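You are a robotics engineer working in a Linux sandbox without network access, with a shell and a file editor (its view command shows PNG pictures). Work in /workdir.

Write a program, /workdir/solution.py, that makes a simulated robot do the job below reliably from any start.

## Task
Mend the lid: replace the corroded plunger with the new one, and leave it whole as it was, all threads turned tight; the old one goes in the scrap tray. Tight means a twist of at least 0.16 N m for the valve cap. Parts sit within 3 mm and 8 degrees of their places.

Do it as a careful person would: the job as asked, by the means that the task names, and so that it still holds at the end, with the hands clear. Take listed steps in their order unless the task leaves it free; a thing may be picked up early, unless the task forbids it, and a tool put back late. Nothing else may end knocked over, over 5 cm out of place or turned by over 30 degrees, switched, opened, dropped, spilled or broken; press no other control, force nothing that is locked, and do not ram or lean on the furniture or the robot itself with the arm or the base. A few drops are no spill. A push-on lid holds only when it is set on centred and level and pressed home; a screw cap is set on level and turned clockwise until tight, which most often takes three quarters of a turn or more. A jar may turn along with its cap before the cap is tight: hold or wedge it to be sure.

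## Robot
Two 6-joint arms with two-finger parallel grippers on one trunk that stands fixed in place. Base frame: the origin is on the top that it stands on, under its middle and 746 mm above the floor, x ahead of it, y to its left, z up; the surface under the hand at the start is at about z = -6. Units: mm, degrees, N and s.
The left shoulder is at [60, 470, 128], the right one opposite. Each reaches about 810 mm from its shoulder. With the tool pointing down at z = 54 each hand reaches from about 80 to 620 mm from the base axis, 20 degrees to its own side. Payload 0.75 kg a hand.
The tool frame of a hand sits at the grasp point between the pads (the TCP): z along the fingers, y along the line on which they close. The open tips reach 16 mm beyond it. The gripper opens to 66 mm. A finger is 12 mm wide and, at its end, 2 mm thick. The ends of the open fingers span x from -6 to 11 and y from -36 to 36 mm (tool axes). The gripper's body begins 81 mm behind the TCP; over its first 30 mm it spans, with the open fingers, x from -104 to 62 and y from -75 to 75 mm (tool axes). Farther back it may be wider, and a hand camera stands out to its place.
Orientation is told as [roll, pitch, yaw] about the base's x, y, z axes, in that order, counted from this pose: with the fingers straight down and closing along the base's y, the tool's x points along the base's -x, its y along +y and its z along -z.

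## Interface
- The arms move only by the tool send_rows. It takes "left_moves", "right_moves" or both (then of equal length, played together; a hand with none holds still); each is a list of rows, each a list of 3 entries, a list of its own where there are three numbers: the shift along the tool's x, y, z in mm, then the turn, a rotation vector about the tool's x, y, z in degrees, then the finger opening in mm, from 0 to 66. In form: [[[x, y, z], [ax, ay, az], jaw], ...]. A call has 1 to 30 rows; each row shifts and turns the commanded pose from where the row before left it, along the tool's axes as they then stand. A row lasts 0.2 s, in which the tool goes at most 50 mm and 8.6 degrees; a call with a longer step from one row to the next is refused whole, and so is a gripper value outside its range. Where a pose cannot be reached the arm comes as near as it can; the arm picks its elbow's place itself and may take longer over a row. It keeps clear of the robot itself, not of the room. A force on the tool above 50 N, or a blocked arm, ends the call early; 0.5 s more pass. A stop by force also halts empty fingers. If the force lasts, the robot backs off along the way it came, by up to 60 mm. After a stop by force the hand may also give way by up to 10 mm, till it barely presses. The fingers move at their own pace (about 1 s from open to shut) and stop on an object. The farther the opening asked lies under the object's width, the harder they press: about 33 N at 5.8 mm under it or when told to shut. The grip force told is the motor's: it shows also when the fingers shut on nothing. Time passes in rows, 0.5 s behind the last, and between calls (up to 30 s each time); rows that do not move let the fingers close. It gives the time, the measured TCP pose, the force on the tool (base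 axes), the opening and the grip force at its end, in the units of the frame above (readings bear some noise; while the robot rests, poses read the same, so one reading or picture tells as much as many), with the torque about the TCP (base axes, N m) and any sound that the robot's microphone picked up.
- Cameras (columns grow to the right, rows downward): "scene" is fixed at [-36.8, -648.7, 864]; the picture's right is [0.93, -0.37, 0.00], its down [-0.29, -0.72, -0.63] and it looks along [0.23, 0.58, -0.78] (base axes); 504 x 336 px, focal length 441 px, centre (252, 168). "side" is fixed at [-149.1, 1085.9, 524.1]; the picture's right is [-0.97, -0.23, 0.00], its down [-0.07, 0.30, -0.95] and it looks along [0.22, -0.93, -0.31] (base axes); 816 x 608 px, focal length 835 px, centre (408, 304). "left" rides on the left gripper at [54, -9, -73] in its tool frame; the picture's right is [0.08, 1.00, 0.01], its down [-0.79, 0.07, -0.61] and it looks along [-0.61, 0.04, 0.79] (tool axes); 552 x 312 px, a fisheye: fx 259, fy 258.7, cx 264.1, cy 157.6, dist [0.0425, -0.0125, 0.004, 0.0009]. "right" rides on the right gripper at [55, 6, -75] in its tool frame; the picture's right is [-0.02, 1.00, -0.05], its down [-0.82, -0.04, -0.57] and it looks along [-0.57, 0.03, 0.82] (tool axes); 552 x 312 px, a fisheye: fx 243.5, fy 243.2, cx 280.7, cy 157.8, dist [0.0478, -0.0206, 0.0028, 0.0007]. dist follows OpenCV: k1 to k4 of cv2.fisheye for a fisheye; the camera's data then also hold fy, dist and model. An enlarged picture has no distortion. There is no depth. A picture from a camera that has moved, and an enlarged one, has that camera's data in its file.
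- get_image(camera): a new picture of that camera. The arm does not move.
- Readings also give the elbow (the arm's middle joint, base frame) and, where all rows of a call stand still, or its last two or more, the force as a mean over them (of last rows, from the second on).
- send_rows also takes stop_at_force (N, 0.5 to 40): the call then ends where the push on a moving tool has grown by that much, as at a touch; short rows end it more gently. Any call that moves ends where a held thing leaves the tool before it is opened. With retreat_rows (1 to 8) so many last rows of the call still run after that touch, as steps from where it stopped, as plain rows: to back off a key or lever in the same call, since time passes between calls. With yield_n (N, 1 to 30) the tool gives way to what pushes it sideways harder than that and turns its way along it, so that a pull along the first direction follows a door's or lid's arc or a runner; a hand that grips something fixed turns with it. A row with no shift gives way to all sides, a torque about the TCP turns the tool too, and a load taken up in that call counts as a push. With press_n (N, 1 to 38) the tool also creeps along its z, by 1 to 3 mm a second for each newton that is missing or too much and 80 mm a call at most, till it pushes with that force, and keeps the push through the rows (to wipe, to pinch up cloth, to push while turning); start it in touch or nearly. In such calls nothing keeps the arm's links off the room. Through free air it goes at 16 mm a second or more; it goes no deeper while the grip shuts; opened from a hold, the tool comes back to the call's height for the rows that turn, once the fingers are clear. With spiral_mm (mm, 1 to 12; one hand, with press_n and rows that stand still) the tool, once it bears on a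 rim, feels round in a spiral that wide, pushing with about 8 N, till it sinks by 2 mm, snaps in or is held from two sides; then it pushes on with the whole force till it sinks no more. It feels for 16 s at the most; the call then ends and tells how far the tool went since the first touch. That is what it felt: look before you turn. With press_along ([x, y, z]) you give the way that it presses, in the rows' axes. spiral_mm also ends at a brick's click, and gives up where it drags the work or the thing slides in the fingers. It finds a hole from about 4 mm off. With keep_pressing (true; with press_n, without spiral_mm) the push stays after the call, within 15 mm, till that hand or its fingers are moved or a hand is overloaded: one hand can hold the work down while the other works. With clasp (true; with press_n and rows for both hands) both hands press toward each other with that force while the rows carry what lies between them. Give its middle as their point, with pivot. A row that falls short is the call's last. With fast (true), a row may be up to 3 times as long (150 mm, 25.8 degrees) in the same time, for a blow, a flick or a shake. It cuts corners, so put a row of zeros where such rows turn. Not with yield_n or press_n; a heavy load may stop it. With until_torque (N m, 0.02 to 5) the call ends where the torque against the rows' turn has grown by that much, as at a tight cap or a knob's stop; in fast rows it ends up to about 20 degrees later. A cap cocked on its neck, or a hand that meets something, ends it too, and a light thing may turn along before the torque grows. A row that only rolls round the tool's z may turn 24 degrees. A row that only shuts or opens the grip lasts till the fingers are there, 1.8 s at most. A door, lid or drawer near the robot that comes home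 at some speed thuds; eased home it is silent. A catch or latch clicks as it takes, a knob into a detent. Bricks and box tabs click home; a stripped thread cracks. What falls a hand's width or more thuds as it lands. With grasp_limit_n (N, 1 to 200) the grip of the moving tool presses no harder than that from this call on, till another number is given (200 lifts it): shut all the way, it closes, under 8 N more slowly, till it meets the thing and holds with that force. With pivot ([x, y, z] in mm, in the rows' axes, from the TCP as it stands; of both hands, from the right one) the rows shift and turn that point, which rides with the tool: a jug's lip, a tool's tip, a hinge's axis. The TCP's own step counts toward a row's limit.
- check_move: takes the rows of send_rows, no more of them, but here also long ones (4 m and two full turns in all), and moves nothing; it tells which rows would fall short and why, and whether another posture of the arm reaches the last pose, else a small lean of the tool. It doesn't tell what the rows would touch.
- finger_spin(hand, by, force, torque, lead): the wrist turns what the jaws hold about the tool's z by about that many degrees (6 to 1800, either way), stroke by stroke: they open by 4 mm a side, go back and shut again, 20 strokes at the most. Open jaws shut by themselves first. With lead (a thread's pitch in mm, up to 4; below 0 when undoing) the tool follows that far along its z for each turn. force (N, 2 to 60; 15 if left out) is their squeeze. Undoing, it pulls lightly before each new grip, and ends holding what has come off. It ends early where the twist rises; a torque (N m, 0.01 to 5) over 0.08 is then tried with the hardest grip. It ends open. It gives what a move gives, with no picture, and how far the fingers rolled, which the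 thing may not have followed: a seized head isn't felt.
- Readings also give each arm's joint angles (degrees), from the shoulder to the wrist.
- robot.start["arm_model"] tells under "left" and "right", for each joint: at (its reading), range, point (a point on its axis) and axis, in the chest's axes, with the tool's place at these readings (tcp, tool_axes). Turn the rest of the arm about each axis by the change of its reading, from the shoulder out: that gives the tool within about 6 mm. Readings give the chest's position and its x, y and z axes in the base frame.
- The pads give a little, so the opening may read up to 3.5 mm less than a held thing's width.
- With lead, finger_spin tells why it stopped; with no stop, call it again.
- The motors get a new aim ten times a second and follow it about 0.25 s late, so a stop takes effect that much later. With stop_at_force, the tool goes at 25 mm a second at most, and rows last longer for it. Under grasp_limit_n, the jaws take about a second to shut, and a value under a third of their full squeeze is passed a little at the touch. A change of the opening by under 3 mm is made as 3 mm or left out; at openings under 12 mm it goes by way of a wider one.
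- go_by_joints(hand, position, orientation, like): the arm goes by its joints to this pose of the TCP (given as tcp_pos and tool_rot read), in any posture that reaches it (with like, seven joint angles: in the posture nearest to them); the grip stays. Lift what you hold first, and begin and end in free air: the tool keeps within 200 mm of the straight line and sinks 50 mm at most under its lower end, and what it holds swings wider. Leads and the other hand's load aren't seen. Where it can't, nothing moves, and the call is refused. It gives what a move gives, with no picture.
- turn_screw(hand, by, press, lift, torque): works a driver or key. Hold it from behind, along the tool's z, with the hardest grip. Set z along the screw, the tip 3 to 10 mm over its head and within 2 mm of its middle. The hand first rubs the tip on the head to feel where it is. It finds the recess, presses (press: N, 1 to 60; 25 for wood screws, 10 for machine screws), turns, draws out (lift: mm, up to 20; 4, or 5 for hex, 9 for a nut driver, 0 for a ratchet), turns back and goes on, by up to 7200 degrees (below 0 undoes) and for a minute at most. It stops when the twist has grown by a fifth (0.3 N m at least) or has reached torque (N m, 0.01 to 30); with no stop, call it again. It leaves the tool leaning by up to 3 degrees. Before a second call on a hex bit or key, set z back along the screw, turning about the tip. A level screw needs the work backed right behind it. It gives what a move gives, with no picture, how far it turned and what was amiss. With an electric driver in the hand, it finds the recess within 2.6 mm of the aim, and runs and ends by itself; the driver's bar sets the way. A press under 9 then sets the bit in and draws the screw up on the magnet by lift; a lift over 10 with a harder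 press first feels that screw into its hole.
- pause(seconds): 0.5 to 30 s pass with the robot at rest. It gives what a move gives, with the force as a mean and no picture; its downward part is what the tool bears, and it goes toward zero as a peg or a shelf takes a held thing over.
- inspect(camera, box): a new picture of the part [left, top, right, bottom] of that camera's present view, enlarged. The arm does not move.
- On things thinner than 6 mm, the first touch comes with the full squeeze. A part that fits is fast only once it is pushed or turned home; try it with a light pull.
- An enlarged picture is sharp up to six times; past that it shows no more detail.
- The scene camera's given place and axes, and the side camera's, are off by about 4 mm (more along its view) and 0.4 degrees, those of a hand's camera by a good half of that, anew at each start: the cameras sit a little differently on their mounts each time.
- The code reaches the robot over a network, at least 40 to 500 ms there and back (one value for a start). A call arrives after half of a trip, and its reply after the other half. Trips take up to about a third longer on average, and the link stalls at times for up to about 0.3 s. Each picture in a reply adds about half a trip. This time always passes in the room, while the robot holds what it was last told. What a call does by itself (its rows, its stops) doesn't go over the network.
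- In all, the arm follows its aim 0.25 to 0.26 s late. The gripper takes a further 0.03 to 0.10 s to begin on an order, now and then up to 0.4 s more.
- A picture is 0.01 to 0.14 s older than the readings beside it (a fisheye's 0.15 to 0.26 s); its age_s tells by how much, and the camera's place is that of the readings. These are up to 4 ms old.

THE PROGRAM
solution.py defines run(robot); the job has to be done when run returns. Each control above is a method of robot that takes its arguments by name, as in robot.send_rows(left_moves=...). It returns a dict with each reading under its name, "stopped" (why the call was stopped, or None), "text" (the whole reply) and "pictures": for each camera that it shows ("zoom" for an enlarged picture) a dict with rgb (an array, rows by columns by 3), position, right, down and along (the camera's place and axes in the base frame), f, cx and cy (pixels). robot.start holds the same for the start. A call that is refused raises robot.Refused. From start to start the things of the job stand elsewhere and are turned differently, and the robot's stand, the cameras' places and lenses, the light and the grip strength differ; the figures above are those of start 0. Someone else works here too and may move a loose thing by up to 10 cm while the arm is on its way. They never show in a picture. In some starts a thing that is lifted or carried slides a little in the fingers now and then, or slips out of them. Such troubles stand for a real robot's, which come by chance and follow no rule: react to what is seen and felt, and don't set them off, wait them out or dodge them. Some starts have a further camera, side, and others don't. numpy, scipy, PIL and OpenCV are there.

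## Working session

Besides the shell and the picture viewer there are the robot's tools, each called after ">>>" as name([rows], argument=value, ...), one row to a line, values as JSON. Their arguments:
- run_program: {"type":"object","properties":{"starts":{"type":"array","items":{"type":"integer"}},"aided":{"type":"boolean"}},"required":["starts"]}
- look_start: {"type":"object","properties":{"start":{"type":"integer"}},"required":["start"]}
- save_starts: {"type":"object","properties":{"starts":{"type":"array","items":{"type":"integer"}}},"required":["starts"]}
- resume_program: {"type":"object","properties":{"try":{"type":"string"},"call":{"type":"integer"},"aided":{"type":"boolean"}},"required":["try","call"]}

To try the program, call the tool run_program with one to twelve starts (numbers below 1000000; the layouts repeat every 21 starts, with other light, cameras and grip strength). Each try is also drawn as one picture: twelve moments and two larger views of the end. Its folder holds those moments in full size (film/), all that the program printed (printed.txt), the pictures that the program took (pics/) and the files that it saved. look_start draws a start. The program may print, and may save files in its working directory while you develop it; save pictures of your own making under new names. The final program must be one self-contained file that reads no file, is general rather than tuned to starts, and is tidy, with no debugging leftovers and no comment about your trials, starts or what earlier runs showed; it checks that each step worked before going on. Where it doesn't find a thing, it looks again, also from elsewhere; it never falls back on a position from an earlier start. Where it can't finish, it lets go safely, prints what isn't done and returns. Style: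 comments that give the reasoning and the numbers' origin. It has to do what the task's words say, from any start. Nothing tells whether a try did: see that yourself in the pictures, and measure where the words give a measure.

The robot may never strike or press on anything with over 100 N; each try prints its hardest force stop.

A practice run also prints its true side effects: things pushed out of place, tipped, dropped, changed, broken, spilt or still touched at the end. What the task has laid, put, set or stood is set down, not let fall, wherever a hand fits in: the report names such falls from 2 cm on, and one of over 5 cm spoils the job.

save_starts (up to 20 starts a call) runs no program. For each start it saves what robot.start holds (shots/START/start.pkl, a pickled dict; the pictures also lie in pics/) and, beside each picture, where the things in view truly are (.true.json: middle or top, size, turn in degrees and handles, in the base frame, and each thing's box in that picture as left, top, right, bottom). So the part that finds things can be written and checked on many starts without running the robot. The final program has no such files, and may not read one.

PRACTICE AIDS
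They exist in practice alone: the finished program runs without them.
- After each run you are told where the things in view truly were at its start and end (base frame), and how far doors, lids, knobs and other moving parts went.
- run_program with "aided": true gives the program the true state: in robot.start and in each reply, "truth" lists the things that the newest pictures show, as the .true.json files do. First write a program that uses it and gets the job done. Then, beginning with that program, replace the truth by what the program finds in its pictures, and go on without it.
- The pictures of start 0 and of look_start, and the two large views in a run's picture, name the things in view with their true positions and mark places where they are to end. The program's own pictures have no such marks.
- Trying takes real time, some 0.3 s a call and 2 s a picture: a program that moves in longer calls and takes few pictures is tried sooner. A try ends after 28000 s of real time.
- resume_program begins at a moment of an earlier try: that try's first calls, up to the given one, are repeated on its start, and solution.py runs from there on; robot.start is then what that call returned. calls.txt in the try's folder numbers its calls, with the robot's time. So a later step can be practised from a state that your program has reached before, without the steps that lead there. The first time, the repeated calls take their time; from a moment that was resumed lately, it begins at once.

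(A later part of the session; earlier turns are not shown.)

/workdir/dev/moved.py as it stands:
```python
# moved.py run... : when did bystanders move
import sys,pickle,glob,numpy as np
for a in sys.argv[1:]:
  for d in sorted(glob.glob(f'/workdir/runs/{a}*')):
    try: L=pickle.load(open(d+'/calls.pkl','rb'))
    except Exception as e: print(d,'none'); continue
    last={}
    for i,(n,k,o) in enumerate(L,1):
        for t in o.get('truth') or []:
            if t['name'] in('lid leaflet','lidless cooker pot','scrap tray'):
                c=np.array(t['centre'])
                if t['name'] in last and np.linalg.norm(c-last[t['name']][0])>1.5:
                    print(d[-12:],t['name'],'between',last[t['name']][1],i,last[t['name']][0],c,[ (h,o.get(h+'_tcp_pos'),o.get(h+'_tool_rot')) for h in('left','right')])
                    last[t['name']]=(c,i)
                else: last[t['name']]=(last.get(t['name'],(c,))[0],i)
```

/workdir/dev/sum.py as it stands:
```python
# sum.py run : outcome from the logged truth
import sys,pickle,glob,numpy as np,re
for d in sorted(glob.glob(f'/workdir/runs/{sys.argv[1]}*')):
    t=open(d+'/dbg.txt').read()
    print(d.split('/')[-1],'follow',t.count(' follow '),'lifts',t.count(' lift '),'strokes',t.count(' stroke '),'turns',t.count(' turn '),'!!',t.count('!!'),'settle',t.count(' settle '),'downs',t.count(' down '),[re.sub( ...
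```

```bash
cd /workdir && ls && ls src dev && wc -l src/*.py solution.py && python dev/sum.py 031; python dev/moved.py 031
```

```text
dev
pics
runs
shots
solution.py
src
start0
dev:
a.png
an1.py
an2.py
b.png
base.py
build.sh
calls.py
e1.py
e10.py
e11.py
e12.py
e13.py
e14.py
e15.py
e2.py
e3.py
e4.py
e5.py
e6.py
e7.py
e8.py
e9.py
ed.py
fit0.py
g1.py
g2.py
g3.py
h1.py
h2.py
h3.py
h4.py
h5.py
j2.py
j3.py
joints.py
k1.py
k10.py
k2.py
k3.py
k4.py
k5.py
k6.py
k7.py
k8.py
k9.py
lst.py
meas.py
mont.py
moved.py
off.py
show.py
spy.py
src_026
src_028
sum.py
tail.py
w1.py

src:
10_geom.py
20_arm.py
30_view.py
35_shapes.py
40_hand.py
45_find.py
50_bench.py
60_job.py
    87 src/10_geom.py
   214 src/20_arm.py
   221 src/30_view.py
    62 src/35_shapes.py
   142 src/40_hand.py
   155 src/45_find.py
   227 src/50_bench.py
   555 src/60_job.py
  1712 solution.py
  3375 total
031_start0 follow 0 lifts 2 strokes 11 turns 6 !! 0 settle 2 downs 2 ['0.11| 0.17, 0.16, 0.15, 0.41, 0.56']
031_start17 follow 0 lifts 2 strokes 8 turns 6 !! 0 settle 1 downs 2 ['0.08| 0.01, 0.02, 0.11, 0.38, 0.48']
031_start25 follow 1 lifts 2 strokes 10 turns 7 !! 0 settle 5 downs 2 ['0.09| 0.18, 0.18, 0.2, 0.29, 0.3']
031_start27 follow 2 lifts 2 strokes 7 turns 6 !! 0 settle 3 downs 2 ['0.08| 0.19, 0.17, 0.15, 0.29, 0.46']
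031_start28 follow 0 lifts 3 strokes 8 turns 7 !! 0 settle 1 downs 4 ['0.11| 0.16, 0.16, 0.18, 0.32, 0.45']
031_start31 follow 0 lifts 2 strokes 10 turns 7 !! 0 settle 0 downs 2 ['0.12|0.11, 0.14, 0.25, 0.36, 0.39']
031_start32 follow 1 lifts 2 strokes 9 turns 7 !! 0 settle 4 downs 2 ['0.11| 0.27, 0.18, 0.23, 0.38, 0.41']
031_start39 follow 2 lifts 5 strokes 12 turns 7 !! 0 settle 1 downs 4 ['0.09| 0.07, 0.23, 0.26, 0.27, 0.39']
/031_start25 lid leaflet between 560 561 [440. -63. 124.] [442. -64. 124.] [('left', [219.4, -53.6, 30.8], [-27.4, 23.7, -32.2]), ('right', [241.3, -419.5, 250.6], [0.5, -0.9, 1.9])]
/031_start25 lid leaflet between 564 565 [442. -64. 124.] [444. -65. 124.] [('left', [220.3, -52.7, 27.0], [-27.8, 23.2, -32.8]), ('right', [241.3, -419.6, 250.6], [0.5, -0.9, 1.9])]
/031_start25 lid leaflet between 684 685 [444. -65. 124.] [446. -66. 124.] [('left', [216.5, -50.8, 19.1], [-28.2, 23.7, -32.5]), ('right', [143.8, -83.1, 51.4], [0.9, 0.2, -131.3])]
```

```bash
cd /workdir && cat src/60_job.py
```

```text
class Job(Bench):
    """The repair itself."""

    # Lean and bank for the hand that holds the lid: as far back as leaves its gripper 32 mm over the table.
    TILTS = ((-28.0, 28.0), (-28.0, -28.0), (0.0, 45.0), (0.0, -45.0))
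    TIGHT = 0.28    # N m: the 0.16 that is asked, and three times the 0.04 by which the reading scatters

    def __init__(self, robot):
        super().__init__(robot)
        self.hold = None     # while one hand presses on the lid: its angle on the lid and its attitude
        self.offset = None   # from where the turning hand sees that place to where the holding hand reads it
        self.tight = False

    def do(self):
        self.find_lid()
        self.find_tray()
        self.find(self.new)
        self.use(self.hands[0])
        home = self.lid.pos
        self.bring(self.cap, TABLE)
        self.bring(self.old, TRAY)
        self.bring(self.new, VALVE)
        for _ in range(6):
            if not self.tight:
                self.bring(self.cap, VALVE)
                try:
                    self.tighten()
                except Trouble as trouble:
                    self.recover(self.cap, trouble)
        if not self.tight:
            raise Trouble("the valve cap does not come tight")
        if norm((home - self.lid.pos) * FLAT) > 25:
            self.slide_lid((home - self.lid.pos) * FLAT)

    def bring(self, part, goal):
        """Move a part to its goal step by step. Each step starts from where the part has been seen to be."""
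        troubles = 0
        for _ in range(30):
            if part.place == goal:
                return
            dbg('==', part.name, part.place, '->', goal)
            try:
                if part.place == LOST:
                    self.trace(part)
                elif part.place == VALVE:
                    self.take_off(part)
                elif part.place != HELD:
                    self.pick(part)
                elif goal == TABLE or not (self.delivers(self.hand, part) and self.well_held(part)):
                    self.set_down(part)
                elif goal == TRAY:
                    self.scrap(part)
                else:
                    self.put_on(part)
            except Trouble as trouble:
                troubles += 1
                if troubles > 7:
                    raise
                self.recover(part, trouble)
        raise Trouble(f"the {part.name} cannot be got {goal}")

    def recover(self, part, trouble):
        """Back off after a step that failed, keeping hold of a part that is still in the fingers."""
        print("Trying again:", trouble)
        hand = self.hand
        if hand.held is None or part.place != HELD or hand.width < 4:
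            hand.release()
            part.place = LOST if part.place == HELD else part.place
        hand.glide(hand.drawn_in(hand.over(hand.pos), hand.attitude()), step=10.0)
        self.leave_lid()
        if isinstance(trouble, LidMoved):
            self.view_lid(hand)
            if part.place == VALVE:
                self.check_valve(part)

    def destination(self, part):
        return self.tray if part is self.old else self.valve()

    def delivers(self, hand, part):
        """Whether the hand reaches the part's destination, with 15 mm to spare for aiming."""
        return hand.serves(hand.before(self.destination(part), -15.0))

    def well_held(self, part):
        """What goes on the valve has to point along the fingers, within 15 degrees."""
        return part is self.old or self.hand.held.rot[2, 2] < -0.966

    def check_valve(self, part):
        """See whether the part is on the valve: the lid has to fit the picture better with it than without.
        The camera looks along the lid's radius, as from the side a higher valve looks like a turned lid."""
        hand, pos = self.use(self.hand), self.valve(part.home + part.height) + 30 * UP
        hand.jaw = OPEN
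        hand.travel(pos, self.easiest_yaw(part, pos, lambda yaw: 8.0 * heading(yaw) @ self.lid.rot[:, 0]))
        view, rim = self.watch_rim()
        found = []
        for part.place in (LOST, VALVE):
            found.append((self.fit_lid(view, rim, part), (part.place, self.lid)))
        part.place, self.lid = best(found)[1]
        return part.place == VALVE

    def trace(self, part):
        """Look for a part that is gone. If it fell, it may have landed on the valve."""
        if part.pose or not self.hand.serves(self.valve()) or not self.check_valve(part):
            self.find(part)

    def easiest_yaw(self, part, pos, dislike):
        """The yaw at which the working hand has most room at pos; dislike(yaw) decides among equals."""
        for yaw in sorted(range(0, 360, 10), key=lambda yaw: self.crowding(part, pos, yaw, 0.0) + dislike(yaw)):
            if self.hand.serves(pos, yaw):
                return yaw
        raise Trouble(f"the {self.hand.hand} arm does not reach {pos.round()}")

    def yaw_at_valve(self, part):
        """With the lid lying across the picture, the fingers hide least of it."""
        pos, across = self.valve() + 20 * UP, self.lid.rot[:, 0]
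        return self.easiest_yaw(part, pos, lambda yaw: 5 * abs(heading(yaw) @ across) + abs(self.hand.roll(pos, yaw)) / 40)

    def choose_grip(self, part, pose, hands, first_look=False, most=np.inf):
        """The best way to take the part from the table, as (cost, hand, yaw, lean).

        The gripper clears the table from a lean of -40 to one of 50, so one grip can turn a part by a right
        angle: from its side onto its foot, or from its head onto its side. Other grips only move it."""
        axis, ways = pose.rot[:, 2], []
        for yaw in np.arange(0.0, 360.0, 15.0) if abs(axis[2]) > 0.7 else bearing(axis) + np.arange(0.0, 360.0, 90.0):
            for lean in (0.0, -20.0, 25.0, -40.0, 50.0):
                held = axis @ tool_axes(yaw, lean)
                if first_look or axis[2] > 0.7 or part is self.old:
                    cost = 15.0 + abs(lean) / 2 if lean else 0.0
                elif axis[2] < -0.7:
                    cost = 0.0 if abs(lean) > 30 else 8.0 + abs(lean)
                else:
                    cost = 0.0 if abs(held[1]) < 0.7 and -45 < lean_for(held) < 55 else 8.0 + abs(lean) / 2
                cost += 20.0 * abs(held[1])   # end to end only where a finger cannot get beside it
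                if cost < most:
                    pos = part.tcp_for(pose, yaw, lean)
                    cost += self.crowding(part, pos, yaw, lean)
                    ways += [(cost + extra + abs(hand.roll(pos, yaw)) / 100
                              - 3.0 * (abs(wrap(yaw - hand.yaw)) < 8 and lean == hand.lean), hand, yaw, lean, pos)
                             for hand, extra in hands]
        for cost, hand, yaw, lean, pos in sorted(ways, key=lambda way: way[0]):
            if cost < most and hand.serves(pos, yaw, lean):
                return cost, hand, yaw, lean
        return most, None, 0.0, 0.0

    def pick(self, part):
        """Take a part from the table. It is looked at afresh at each stop, as someone may have moved it."""
        hands = [(hand, 12.0 * (not self.delivers(hand, part)) + norm(part.pose.pos - hand.shoulder) / 100)
                 for hand in self.hands]
        for look in range(5):
            cost, hand, yaw, lean = self.choose_grip(part, part.pose, hands, first_look=look == 0, most=150.0)
            dbg('plan', round(cost, 1), hand and hand.hand, yaw, lean)
            if hand is None:
                part.place = LOST
                raise Trouble(f"no hand can get at the {part.name}")
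            if look and hand is self.hand and abs(wrap(yaw - hand.yaw)) < 8 and lean == hand.lean:
                break
            self.use(hand).jaw = OPEN
            hand.travel(part.tcp_for(part.pose, yaw, lean) + 40 * UP, yaw, lean)
            self.spot(part)
            if part is self.old and self.in_tray(part):
                part.place = TRAY
                return
            if lean < 30:
                self.table.see(hand.look(), hand.level, part.pose)
        across = np.ptp(part.pose.hull() @ tool_axes(yaw, lean)[:, 1])
        hand.jaw = min(max(part.opening, across + 18.0), OPEN)
        hand.glide(part.tcp_for(part.pose, yaw, lean) + (part.radius + 14) * UP, yaw, lean, step=5.0)
        self.spot(part)
        pos = part.tcp_for(part.pose, yaw, lean)
        if norm((pos - hand.pos) * FLAT) > 9:
            raise Trouble(f"the {part.name} has moved")
        if abs(part.pose.rot[2, 2]) > 0.7:
            hand.settle(pos)
        else:   # the fingertips have to get under the middle of a part that lies on its side: feel for the table
            hand.settle(pos + 4 * UP)
            hand.lower(pos - 7 * UP)
        hand.grip(part.pose)
        part.place, part.pose = HELD, None
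        hand.glide(hand.pos + 30 * UP, step=6.0)
        hand.check_load()

    def choose_spot(self, part, lean):
        """Where and at what yaw to put the held part down, so that it can well be taken again: (TCP, yaw, pose)."""
        hand = self.hand
        taker = hand if self.delivers(hand, part) else hand.other
        spots = MIDDLE * FLAT + hand.level * UP + grid((140, 20), (340, 20), (0, 1))
        room = np.minimum(self.table.to_thing[self.table.at(spots)], norm(spots - self.lid.pos) - 75 * self.lid.scale)
        for other in self.parts:
            if other.place == TABLE:
                room = np.minimum(room, norm(spots - other.pose.middle()) - 35)
        costs = np.maximum(50 - room, 0) / 2 + norm(spots - self.destination(part)) / 50
        lowest, choice = 60.0, None
        for spot, cost in sorted(zip(spots[room > 22], costs[room > 22]), key=lambda pair: pair[1]):
            for roll in (0, -30, 30, -60, 60, -90, 90, -120, 120, -145, 145):
                yaw = hand.azimuth(spot) - roll
                pose = hand.held.carried(0.0, tool_axes(yaw, lean))
                pos = spot - pose.middle() * FLAT - pose.hull()[:, 2].min() * UP
                total = cost + self.crowding(part, pos, yaw, lean)
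                if total < lowest - 1 and hand.serves(pos, yaw, lean):
                    total += max(self.choose_grip(part, pose.nudged(pos), [(taker, 0.0)], most=8.0)[0] - 2, 0) * 4
                    if total < lowest:
                        lowest, choice = total, (pos, yaw, pose.nudged(pos))
            if cost > lowest - 1:
                break
        dbg('spot for', part.name, lowest, choice and choice[:2], lean)
        if choice is None:
            raise Trouble(f"there is no room to put the {part.name} down")
        return choice

    def set_down(self, part):
        """Put the held part on the table: on its foot if the wrist can lean so, otherwise on its side."""
        axis = self.hand.held.rot[:, 2]
        lean = lean_for(axis) if abs(axis[1]) < 0.7 else 0.0
        if not -48 < lean < 58:
            lean = np.clip((lean + 175.0) % 180.0 - 85.0, -40.0, 50.0)
        pos, yaw, pose = self.choose_spot(part, lean)
        self.hand.travel(pos + 28 * UP, yaw, lean)
        self.let_down(part, pose.middle(), 0.0)

    def let_down(self, part, point, floor):
        """Lower the held part at point till it touches, let go, and see where it stays."""
        hand, upright = self.hand, self.hand.held.carried(0.0, self.hand.rot).rot[2, 2] > 0.9
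        hand.check_load()
        lean = np.clip(lean_for(hand.held.rot[:, 2]), -48.0, 58.0) if upright and not floor else hand.lean
        pose = hand.held.carried(0.0, tool_axes(hand.yaw, lean))
        pos = (point - pose.middle()) * FLAT + (hand.level + floor - pose.hull()[:, 2].min()) * UP
        doubt = (6.0 + abs(lean) / 5) * UP   # an upright hand knows its height to 3 mm, a leaning one to 11
        hand.settle(pos + doubt, lean=lean, within=3.0)
        hand.lower(pos - doubt)
        dbg('touch', hand.pos - pos, truth=True)
        part.place, part.pose = TABLE, hand.held.carried(hand.pos, hand.rot)
        hand.release()
        hand.glide(hand.pos + 35 * UP, step=6.0)
        hand.fingers(OPEN)
        self.spot(part, floor)

    def in_tray(self, part):
        """Whether the hand's camera shows the tray's red round the part."""
        view, middle = self.hand.look(), part.pose.middle()
        tray = tray_in(view, self.hand.level, self.lid)
        tones, seen = view.tones(middle + 20 * heading(np.arange(0, 360, 10.0)))
        dbg('in tray', tray, middle, (tones[seen] @ RED > 0.37).mean(), seen.sum())
        return tray is not None and norm(tray - middle) < 75 and (tones[seen] @ RED > 0.37).sum() > 0.45 * seen.sum()

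    def scrap(self, part):
        hand = self.hand
        for _ in range(4):   # the tray may have been moved: follow it till the hand is over its middle
            yaw = self.easiest_yaw(part, self.tray + 45 * UP, lambda yaw: abs(wrap(yaw - hand.yaw)) / 40)
            hand.travel(hand.over(self.tray), yaw)
            tray = tray_in(hand.look(), hand.level, self.lid)
            dbg('tray', tray, truth=True)
            if tray is None:
                self.set_down(part)
                return self.find_tray()
            moved, self.tray = norm((tray - self.tray) * FLAT), tray
            if moved < 15:
                break
        hand.glide(self.tray + 65 * UP, step=15.0)
        self.let_down(part, self.tray, 4.0)   # the tray's floor is 4 thick
        if self.in_tray(part):
            part.place = TRAY

    def reach_round(self, part, yaw):
        """Bring the open fingers round the part on the valve."""
        hand, top = self.hand, part.home + part.height
        again = norm(hand.pos - self.valve(top)) < 15   # they are round it already
        if again:
            hand.jaw = part.opening
            hand.spin(hand.roll(hand.pos, yaw) - hand.roll(hand.pos, hand.yaw))
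        else:
            hand.jaw = OPEN
            hand.travel(self.valve(top) + 30 * UP, yaw)
        self.watch_lid()
        if norm((self.valve() - hand.pos) * FLAT) > 20 and self.hold:
            raise LidMoved("the lid has moved under the hand that holds it")
        if norm((self.valve() - hand.pos) * FLAT) > 10:
            hand.travel(self.valve(top) + 30 * UP, yaw)
            self.watch_lid()
        if part is self.cap:   # on the wrist's axis, or turning it would drag the lid about
            pos = self.valve(top + part.rise - 1.0)
            if again:          # half a turn carries it across that axis, which so lies half way to where it is now
                pos -= np.clip((pos - hand.pos) / 2, -2.3, 2.3) * FLAT
        else:                  # with the fingertips 4 mm above the seat, or they would take the seat
            pos = self.valve() - tool_axes(yaw, 0.0) @ [2.5, 0.0, TIP + 4.0]
        hand.jaw = part.opening
        dbg('round', (pos - hand.pos) @ hand.rot)
        if norm((pos - hand.pos) * [1.0, 1.0, 0.7]) > 2.8:
            hand.settle(pos, yaw, within=1.5 if part is self.cap else 0.8)

    def lifts_free(self):
        """Lift what the fingers hold on the valve by 9 mm and see that the lid stays down; if not, put it back."""
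        hand, pos, before = self.hand, self.hand.pos, self.valve()
        hand.glide(pos + 9 * UP, step=2.0)
        with suppress(LidMoved):
            came = self.watch_rim(tilt=2.0)[1].at([VALVE_X, 0, SEAT_TOP]) - before
            dbg('lift', hand.pos - pos, came, truth=True)
            if (hand.pos - pos)[2] > max(2 * came[2], 3.0):
                return True
        hand.glide(pos, step=2.0)
        hand.release()
        return False

    def take_off(self, part):
        if part is self.cap:
            self.unscrew()
        else:
            self.use(self.hand_for(self.valve(), self.destination(part)))
            self.reach_round(part, self.yaw_at_valve(part))
            self.hand.grip(self.on_valve(part))
            if not self.lifts_free():
                raise Trouble(f"the lid comes up with the {part.name}")
        part.place, part.pose = HELD, None
        self.hand.glide(self.hand.pos + (part.mouth - part.home + 2) * UP, step=3.0)
        self.hand.check_load()
        self.leave_lid()

    def press_point(self, angle, attitude):
        """The TCP for the shut fingertips to touch the dome at this angle from the valve, where it is still flat."""
        return self.lid.at(52 * heading(angle) + 15.5 * UP) - TIP * tool_axes(*attitude)[:, 2]

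    def plan_hold(self, least):
        """How one hand can hold the lid while the other's wrist has at least so many degrees to roll, with 20 mm
        between the grippers: (turner, its range of roll, holder, its angle on the lid, its attitude), or None."""
        cap, rolls, ways = self.valve(self.cap.home + self.cap.height), np.arange(-150.0, 151.0, 10.0), []
        shut, opened = hand_balls(0.0), hand_balls(self.cap.opening)
        for turner, holder in [(hand, hand.other) for hand in self.hands if hand.serves(cap)]:
            balls = np.array([opened[:, :3] @ tool_axes(turner.azimuth(cap) - roll, 0.0).T for roll in rolls])
            swept = np.array([stop + balls for stop in (cap, turner.over(cap), turner.before(cap, 50.0))])
            for angle, roll, tilt in product((100, 120, 135, 225, 240, 260), rolls, self.TILTS):
                attitude = (holder.azimuth(self.lid.pos) - roll, *tilt)
                pos, axes = self.press_point(angle, attitude), tool_axes(*attitude)
                cramp = self.crowding(None, pos, *attitude) if axes[1, 2] * holder.sign > 0 else np.inf   # on its own side
                if cramp < 10:
                    gaps = (norm(swept[..., None, :] - pos - shut[:, :3] @ axes.T) - shut[:, 3]).min(3) - opened[:, 3]
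                    ends = np.flatnonzero(np.diff(np.r_[0, gaps.min((0, 2)) > 20, 0])).reshape(-1, 2) - [0, 1]
                    ways += [(last - first - 10 * cramp + abs(wrap(angle)), pos, (turner, (first, last), holder, angle, attitude))
                             for first, last in rolls[ends] if last - first >= least]
        for _, pos, plan in sorted(ways, key=lambda way: -way[0]):
            if plan[2].serves(pos, *plan[4]):
                return plan
        return None

    def better_place(self):
        """The shortest shift over bare table that brings the lid to where both hands can work on it."""
        lid, disc = self.lid, grid((108, 6), (108, 6), (0, 1))
        loose = [part.pose.middle() for part in self.parts if part.place == TABLE]

        def clear(shift, margin):
            ground = disc[norm(disc) < 75 * lid.scale + margin] + shift
            ground = lid.pos + ground[norm(ground) > 75 * lid.scale + 25]
            return (self.table.to_bare[self.table.at(ground)] < 8).all() and all(
                norm(point - lid.pos - shift) > 75 * lid.scale + 20 for point in loose)

        for margin, far, way in product((20, 8), range(20, 161, 20), (0, 20, -20, 40, -40, 60, -60, 90, -90)):
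            towards = heading(way - 90.0 * np.sign(lid.pos[1]))
            if all(clear(along * towards, margin) for along in range(10, far + 11, 20)):
                self.lid = lid.nudged(far * towards)
                plan, self.lid = self.plan_hold(70.0), lid
                if plan:
                    return (far + 10) * towards   # with something to spare
        raise Trouble("there is no room for both hands at the lid")

    def slide_lid(self, shift):
        """Draw the lid over the table by the valve cap."""
        hand = self.use(self.hand_for(self.valve(), self.valve() + shift))
        dbg('slide', shift)
        self.reach_round(self.cap, self.yaw_at_valve(self.cap))
        hand.grip(self.on_valve(self.cap))
        begin = hand.pos
        hand.glide(begin + shift, step=3.0)
        self.lid = self.lid.nudged((hand.pos - begin) * FLAT)
        hand.release()
        hand.glide(hand.pos + 30 * UP, step=6.0)
        self.watch_lid()

    def hold_lid(self):
        """Press the lid onto the table with one hand, since it would turn with the cap long before that is tight.
        The other hand is then the one at work; returns the range in which its wrist may roll."""
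        for hand in self.hands:
            if not hand.trued:
                self.use(hand)
        plan = self.plan_hold(40.0)
        if plan is None:
            self.slide_lid(self.better_place())
            plan = self.plan_hold(40.0)
        if plan is None:
            raise Trouble("there is no room for both hands at the lid")
        turner, rolls, holder, angle, attitude = plan
        dbg('hold', turner.hand, rolls, angle, attitude)
        self.use(holder).jaw = OPEN
        holder.travel(self.press_point(angle, attitude) + 50 * UP, *attitude)
        upright = self.lid   # tilted, a hand misreads its place by up to 3 cm: what it sees is right for itself alone
        self.watch_lid()
        pos, self.lid = self.press_point(angle, attitude), upright
        if norm(pos - self.press_point(angle, attitude)) > 50:
            raise LidMoved("the lid is not where it was")
        holder.fingers(0.0)
        holder.settle(pos + 5 * UP, within=2.5)
        self.press_down(holder)
        dbg('holding', holder.pos - pos, holder.force, truth=True)
        self.hand, self.hold, self.offset = turner, (angle, attitude), None
        return rolls

    def press_down(self, holder):
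        if not holder.lower(holder.pos - 15 * UP):
            raise LidMoved("the fingers do not meet the lid")
        holder.push(5.0)

    def keep_hold(self):
        """The lid creeps under the strokes: go after it before the holding fingers slide down its dome."""
        holder, pos = self.hand.other, self.press_point(*self.hold)
        if self.offset is None:
            self.offset = holder.pos - pos
        if norm(pos + self.offset - holder.pos) > 6.0:
            dbg('follow', pos + self.offset - holder.pos)
            holder.glide(holder.pos * FLAT + (pos + self.offset + 6.0) * UP, step=3.0)
            holder.glide(pos + self.offset + 8 * UP, step=3.0)
            holder.glide(pos + self.offset + 3 * UP, step=3.0)
            self.press_down(holder)
        # A tight cap drags at the fingertips with 4 N. While it is loose, a lighter press makes the lid creep less.
        holder.push(10.0 if self.cap.rise < 2.0 else 5.0)
        dbg('press', holder.pushing, holder.force, pos + self.offset - holder.pos)

    def leave_lid(self):
        """End the hold. The turning hand goes first: beside it the other has no room to straighten up."""
        if self.hold:
            hand, self.hold = self.hand, None
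            hand.travel(hand.before(hand.pos), hand.yaw)
            hand.park()
            self.use(hand)

    def grip_cap(self, roll):
        """Grip the cap for the next stroke. The wrist takes its roll before it comes near the other hand."""
        hand, yaw = self.hand, self.hand.azimuth(self.valve()) - roll
        if norm((hand.pos - self.valve()) * FLAT) > 50:
            hand.travel(hand.before(self.valve()), yaw)
        self.reach_round(self.cap, yaw)
        self.keep_hold()
        hand.grip(self.on_valve(self.cap))

    def unscrew(self):
        """Turn the cap off in strokes. Its thread holds for up to three and a half turns."""
        first, last = self.hold_lid()
        for turned in np.arange(last - first, 2000.0, last - first):
            self.grip_cap(last)
            self.hand.spin(-15.0, 4.0)
            dbg('break', self.hand.twist, self.hand.force)
            self.hand.spin(first - last + 15.0, 12.0)
            dbg('stroke', turned, self.hand.twist, self.hand.width, truth=True)
            if turned < 1260.0:
                self.hand.release()
            elif self.lifts_free():
                return
        raise Trouble("the valve cap does not come off")

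    def put_on(self, part):
        """Lower the held part onto the valve. The camera judges its place along the tool's x least well,
        so if it lands on the rim, the next tries lie a little to either side along that axis."""
        hand, yaw = self.hand, self.yaw_at_valve(part)

        def tcp(height, aside=0.0):
            axes = tool_axes(yaw, lean_for(hand.held.rot[:, 2]))
            return self.valve(height) + aside * heading(yaw) - axes @ hand.held.pos

        hand.travel(tcp(part.mouth + 22), yaw)
        self.watch_lid()
        for aside in (0.0, 0.0, 1.8, -1.8):
            hand.glide(tcp(part.mouth + 14), yaw, lean_for(hand.held.rot[:, 2]), step=5.0)
            self.watch_lid()
            hand.check_load()
            if not self.well_held(part):
                return
            hand.settle(tcp(part.mouth + 4, aside), yaw, lean_for(hand.held.rot[:, 2]))
            dbg('aligned', hand.pos - tcp(part.mouth + 4, aside), truth=True)
            hand.lower(tcp(part.home - 5, aside))
            dbg('down', hand.pos - tcp(part.home), truth=True)
            if hand.pos[2] < tcp(part.home + 8)[2]:
                break
            hand.glide(hand.pos * FLAT + tcp(part.mouth + 8) * UP, step=3.0)
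        else:
            self.set_down(part)   # a new grip may sit better
            raise Trouble(f"the {part.name} does not go onto the valve")
        hand.release()
        part.place = VALVE
        hand.glide(hand.pos + 25 * UP, step=5.0)
        if not self.check_valve(part):
            raise Trouble(f"the {part.name} did not stay on the valve")
        if part is self.new and part.rise > 4.5:   # its play in the seat can look like a rise of 3
            self.take_off(part)
            raise Trouble(f"the {part.name} does not go right into its seat")

    def twist_after(self, angle):
        self.hand.spin(angle, 6.1)
        return self.hand.twist

    def takes_torque(self, last, idle):
        """One stroke up to the roll last, step by step, till the cap is tight. From the moment that it seats, its
        torque grows by 0.02 N m a degree, hence the short steps. Where the pads slip first, a steady 0.21 will do."""
        hand, felt = self.hand, [0.0] * 10
        while (left := last - hand.roll(hand.pos, hand.yaw)) > 3.0:
            felt.append(self.twist_after(min(left, 12.0) if max(felt[-2:]) < 0.12 else 2.5) - idle)
            if np.median(felt[-3:]) > self.TIGHT or np.mean(felt[-10:]) > 0.21 < np.mean(felt[-4:]):
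                dbg('felt', idle, [round(float(f), 2) for f in felt[10:]], truth=True)
                return True
        dbg('turn', idle, [round(float(f), 2) for f in felt[10:]], truth=True)
        return False

    def tighten(self):
        """Turn the cap on in strokes till it takes the torque, and see that it is right down on its nut."""
        first, last = self.hold_lid()
        hand = self.hand
        idle = np.median([self.twist_after(2.5) for _ in range(11)])   # the wrist's own friction
        for _ in range(int(1500 / (last - first)) + 2):   # it may take a whole turn to find its thread
            self.grip_cap(first)
            hand.push(3.0)
            tight = self.takes_torque(last, idle)
            hand.push(0.0)
            hand.release()
            if tight:
                break
        else:
            raise Trouble("the valve cap does not take its thread")
        hand.glide(hand.pos + 25 * UP, step=5.0)
        self.leave_lid()
        if not self.check_valve(self.cap) or self.cap.rise > 3.6:   # off its thread it stands 5 high; the camera errs by up to 3
            self.bring(self.cap, TABLE)
            raise Trouble("the valve cap jammed before it was down")
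        self.tight = True

    def finish(self):
        """Put down what is still held and take the hands clear."""
        with suppress(Trouble):
            if self.hold and self.cap.place != HELD:
                self.hand.release()
            self.leave_lid()
        for part in self.parts:
            if part.place == HELD:
                with suppress(Trouble):
                    self.set_down(part)
        for hand in self.hands:
            with suppress(Trouble):
                if hand.jaw == 0:
                    hand.release()
                hand.park()


def run(robot):
    job = Job(robot)
    try:
        job.do()
        print("Done: the new plunger is in, the valve cap is tight, and the corroded plunger is in the scrap tray.")
    except (Trouble, robot.Refused) as trouble:
        print(f"Not done: {trouble}.")
    job.finish()
    if not job.tight:
        print("; ".join(f"the {part.name} is {part.place}" for part in job.parts) + "; the cap has not been tightened.")
```

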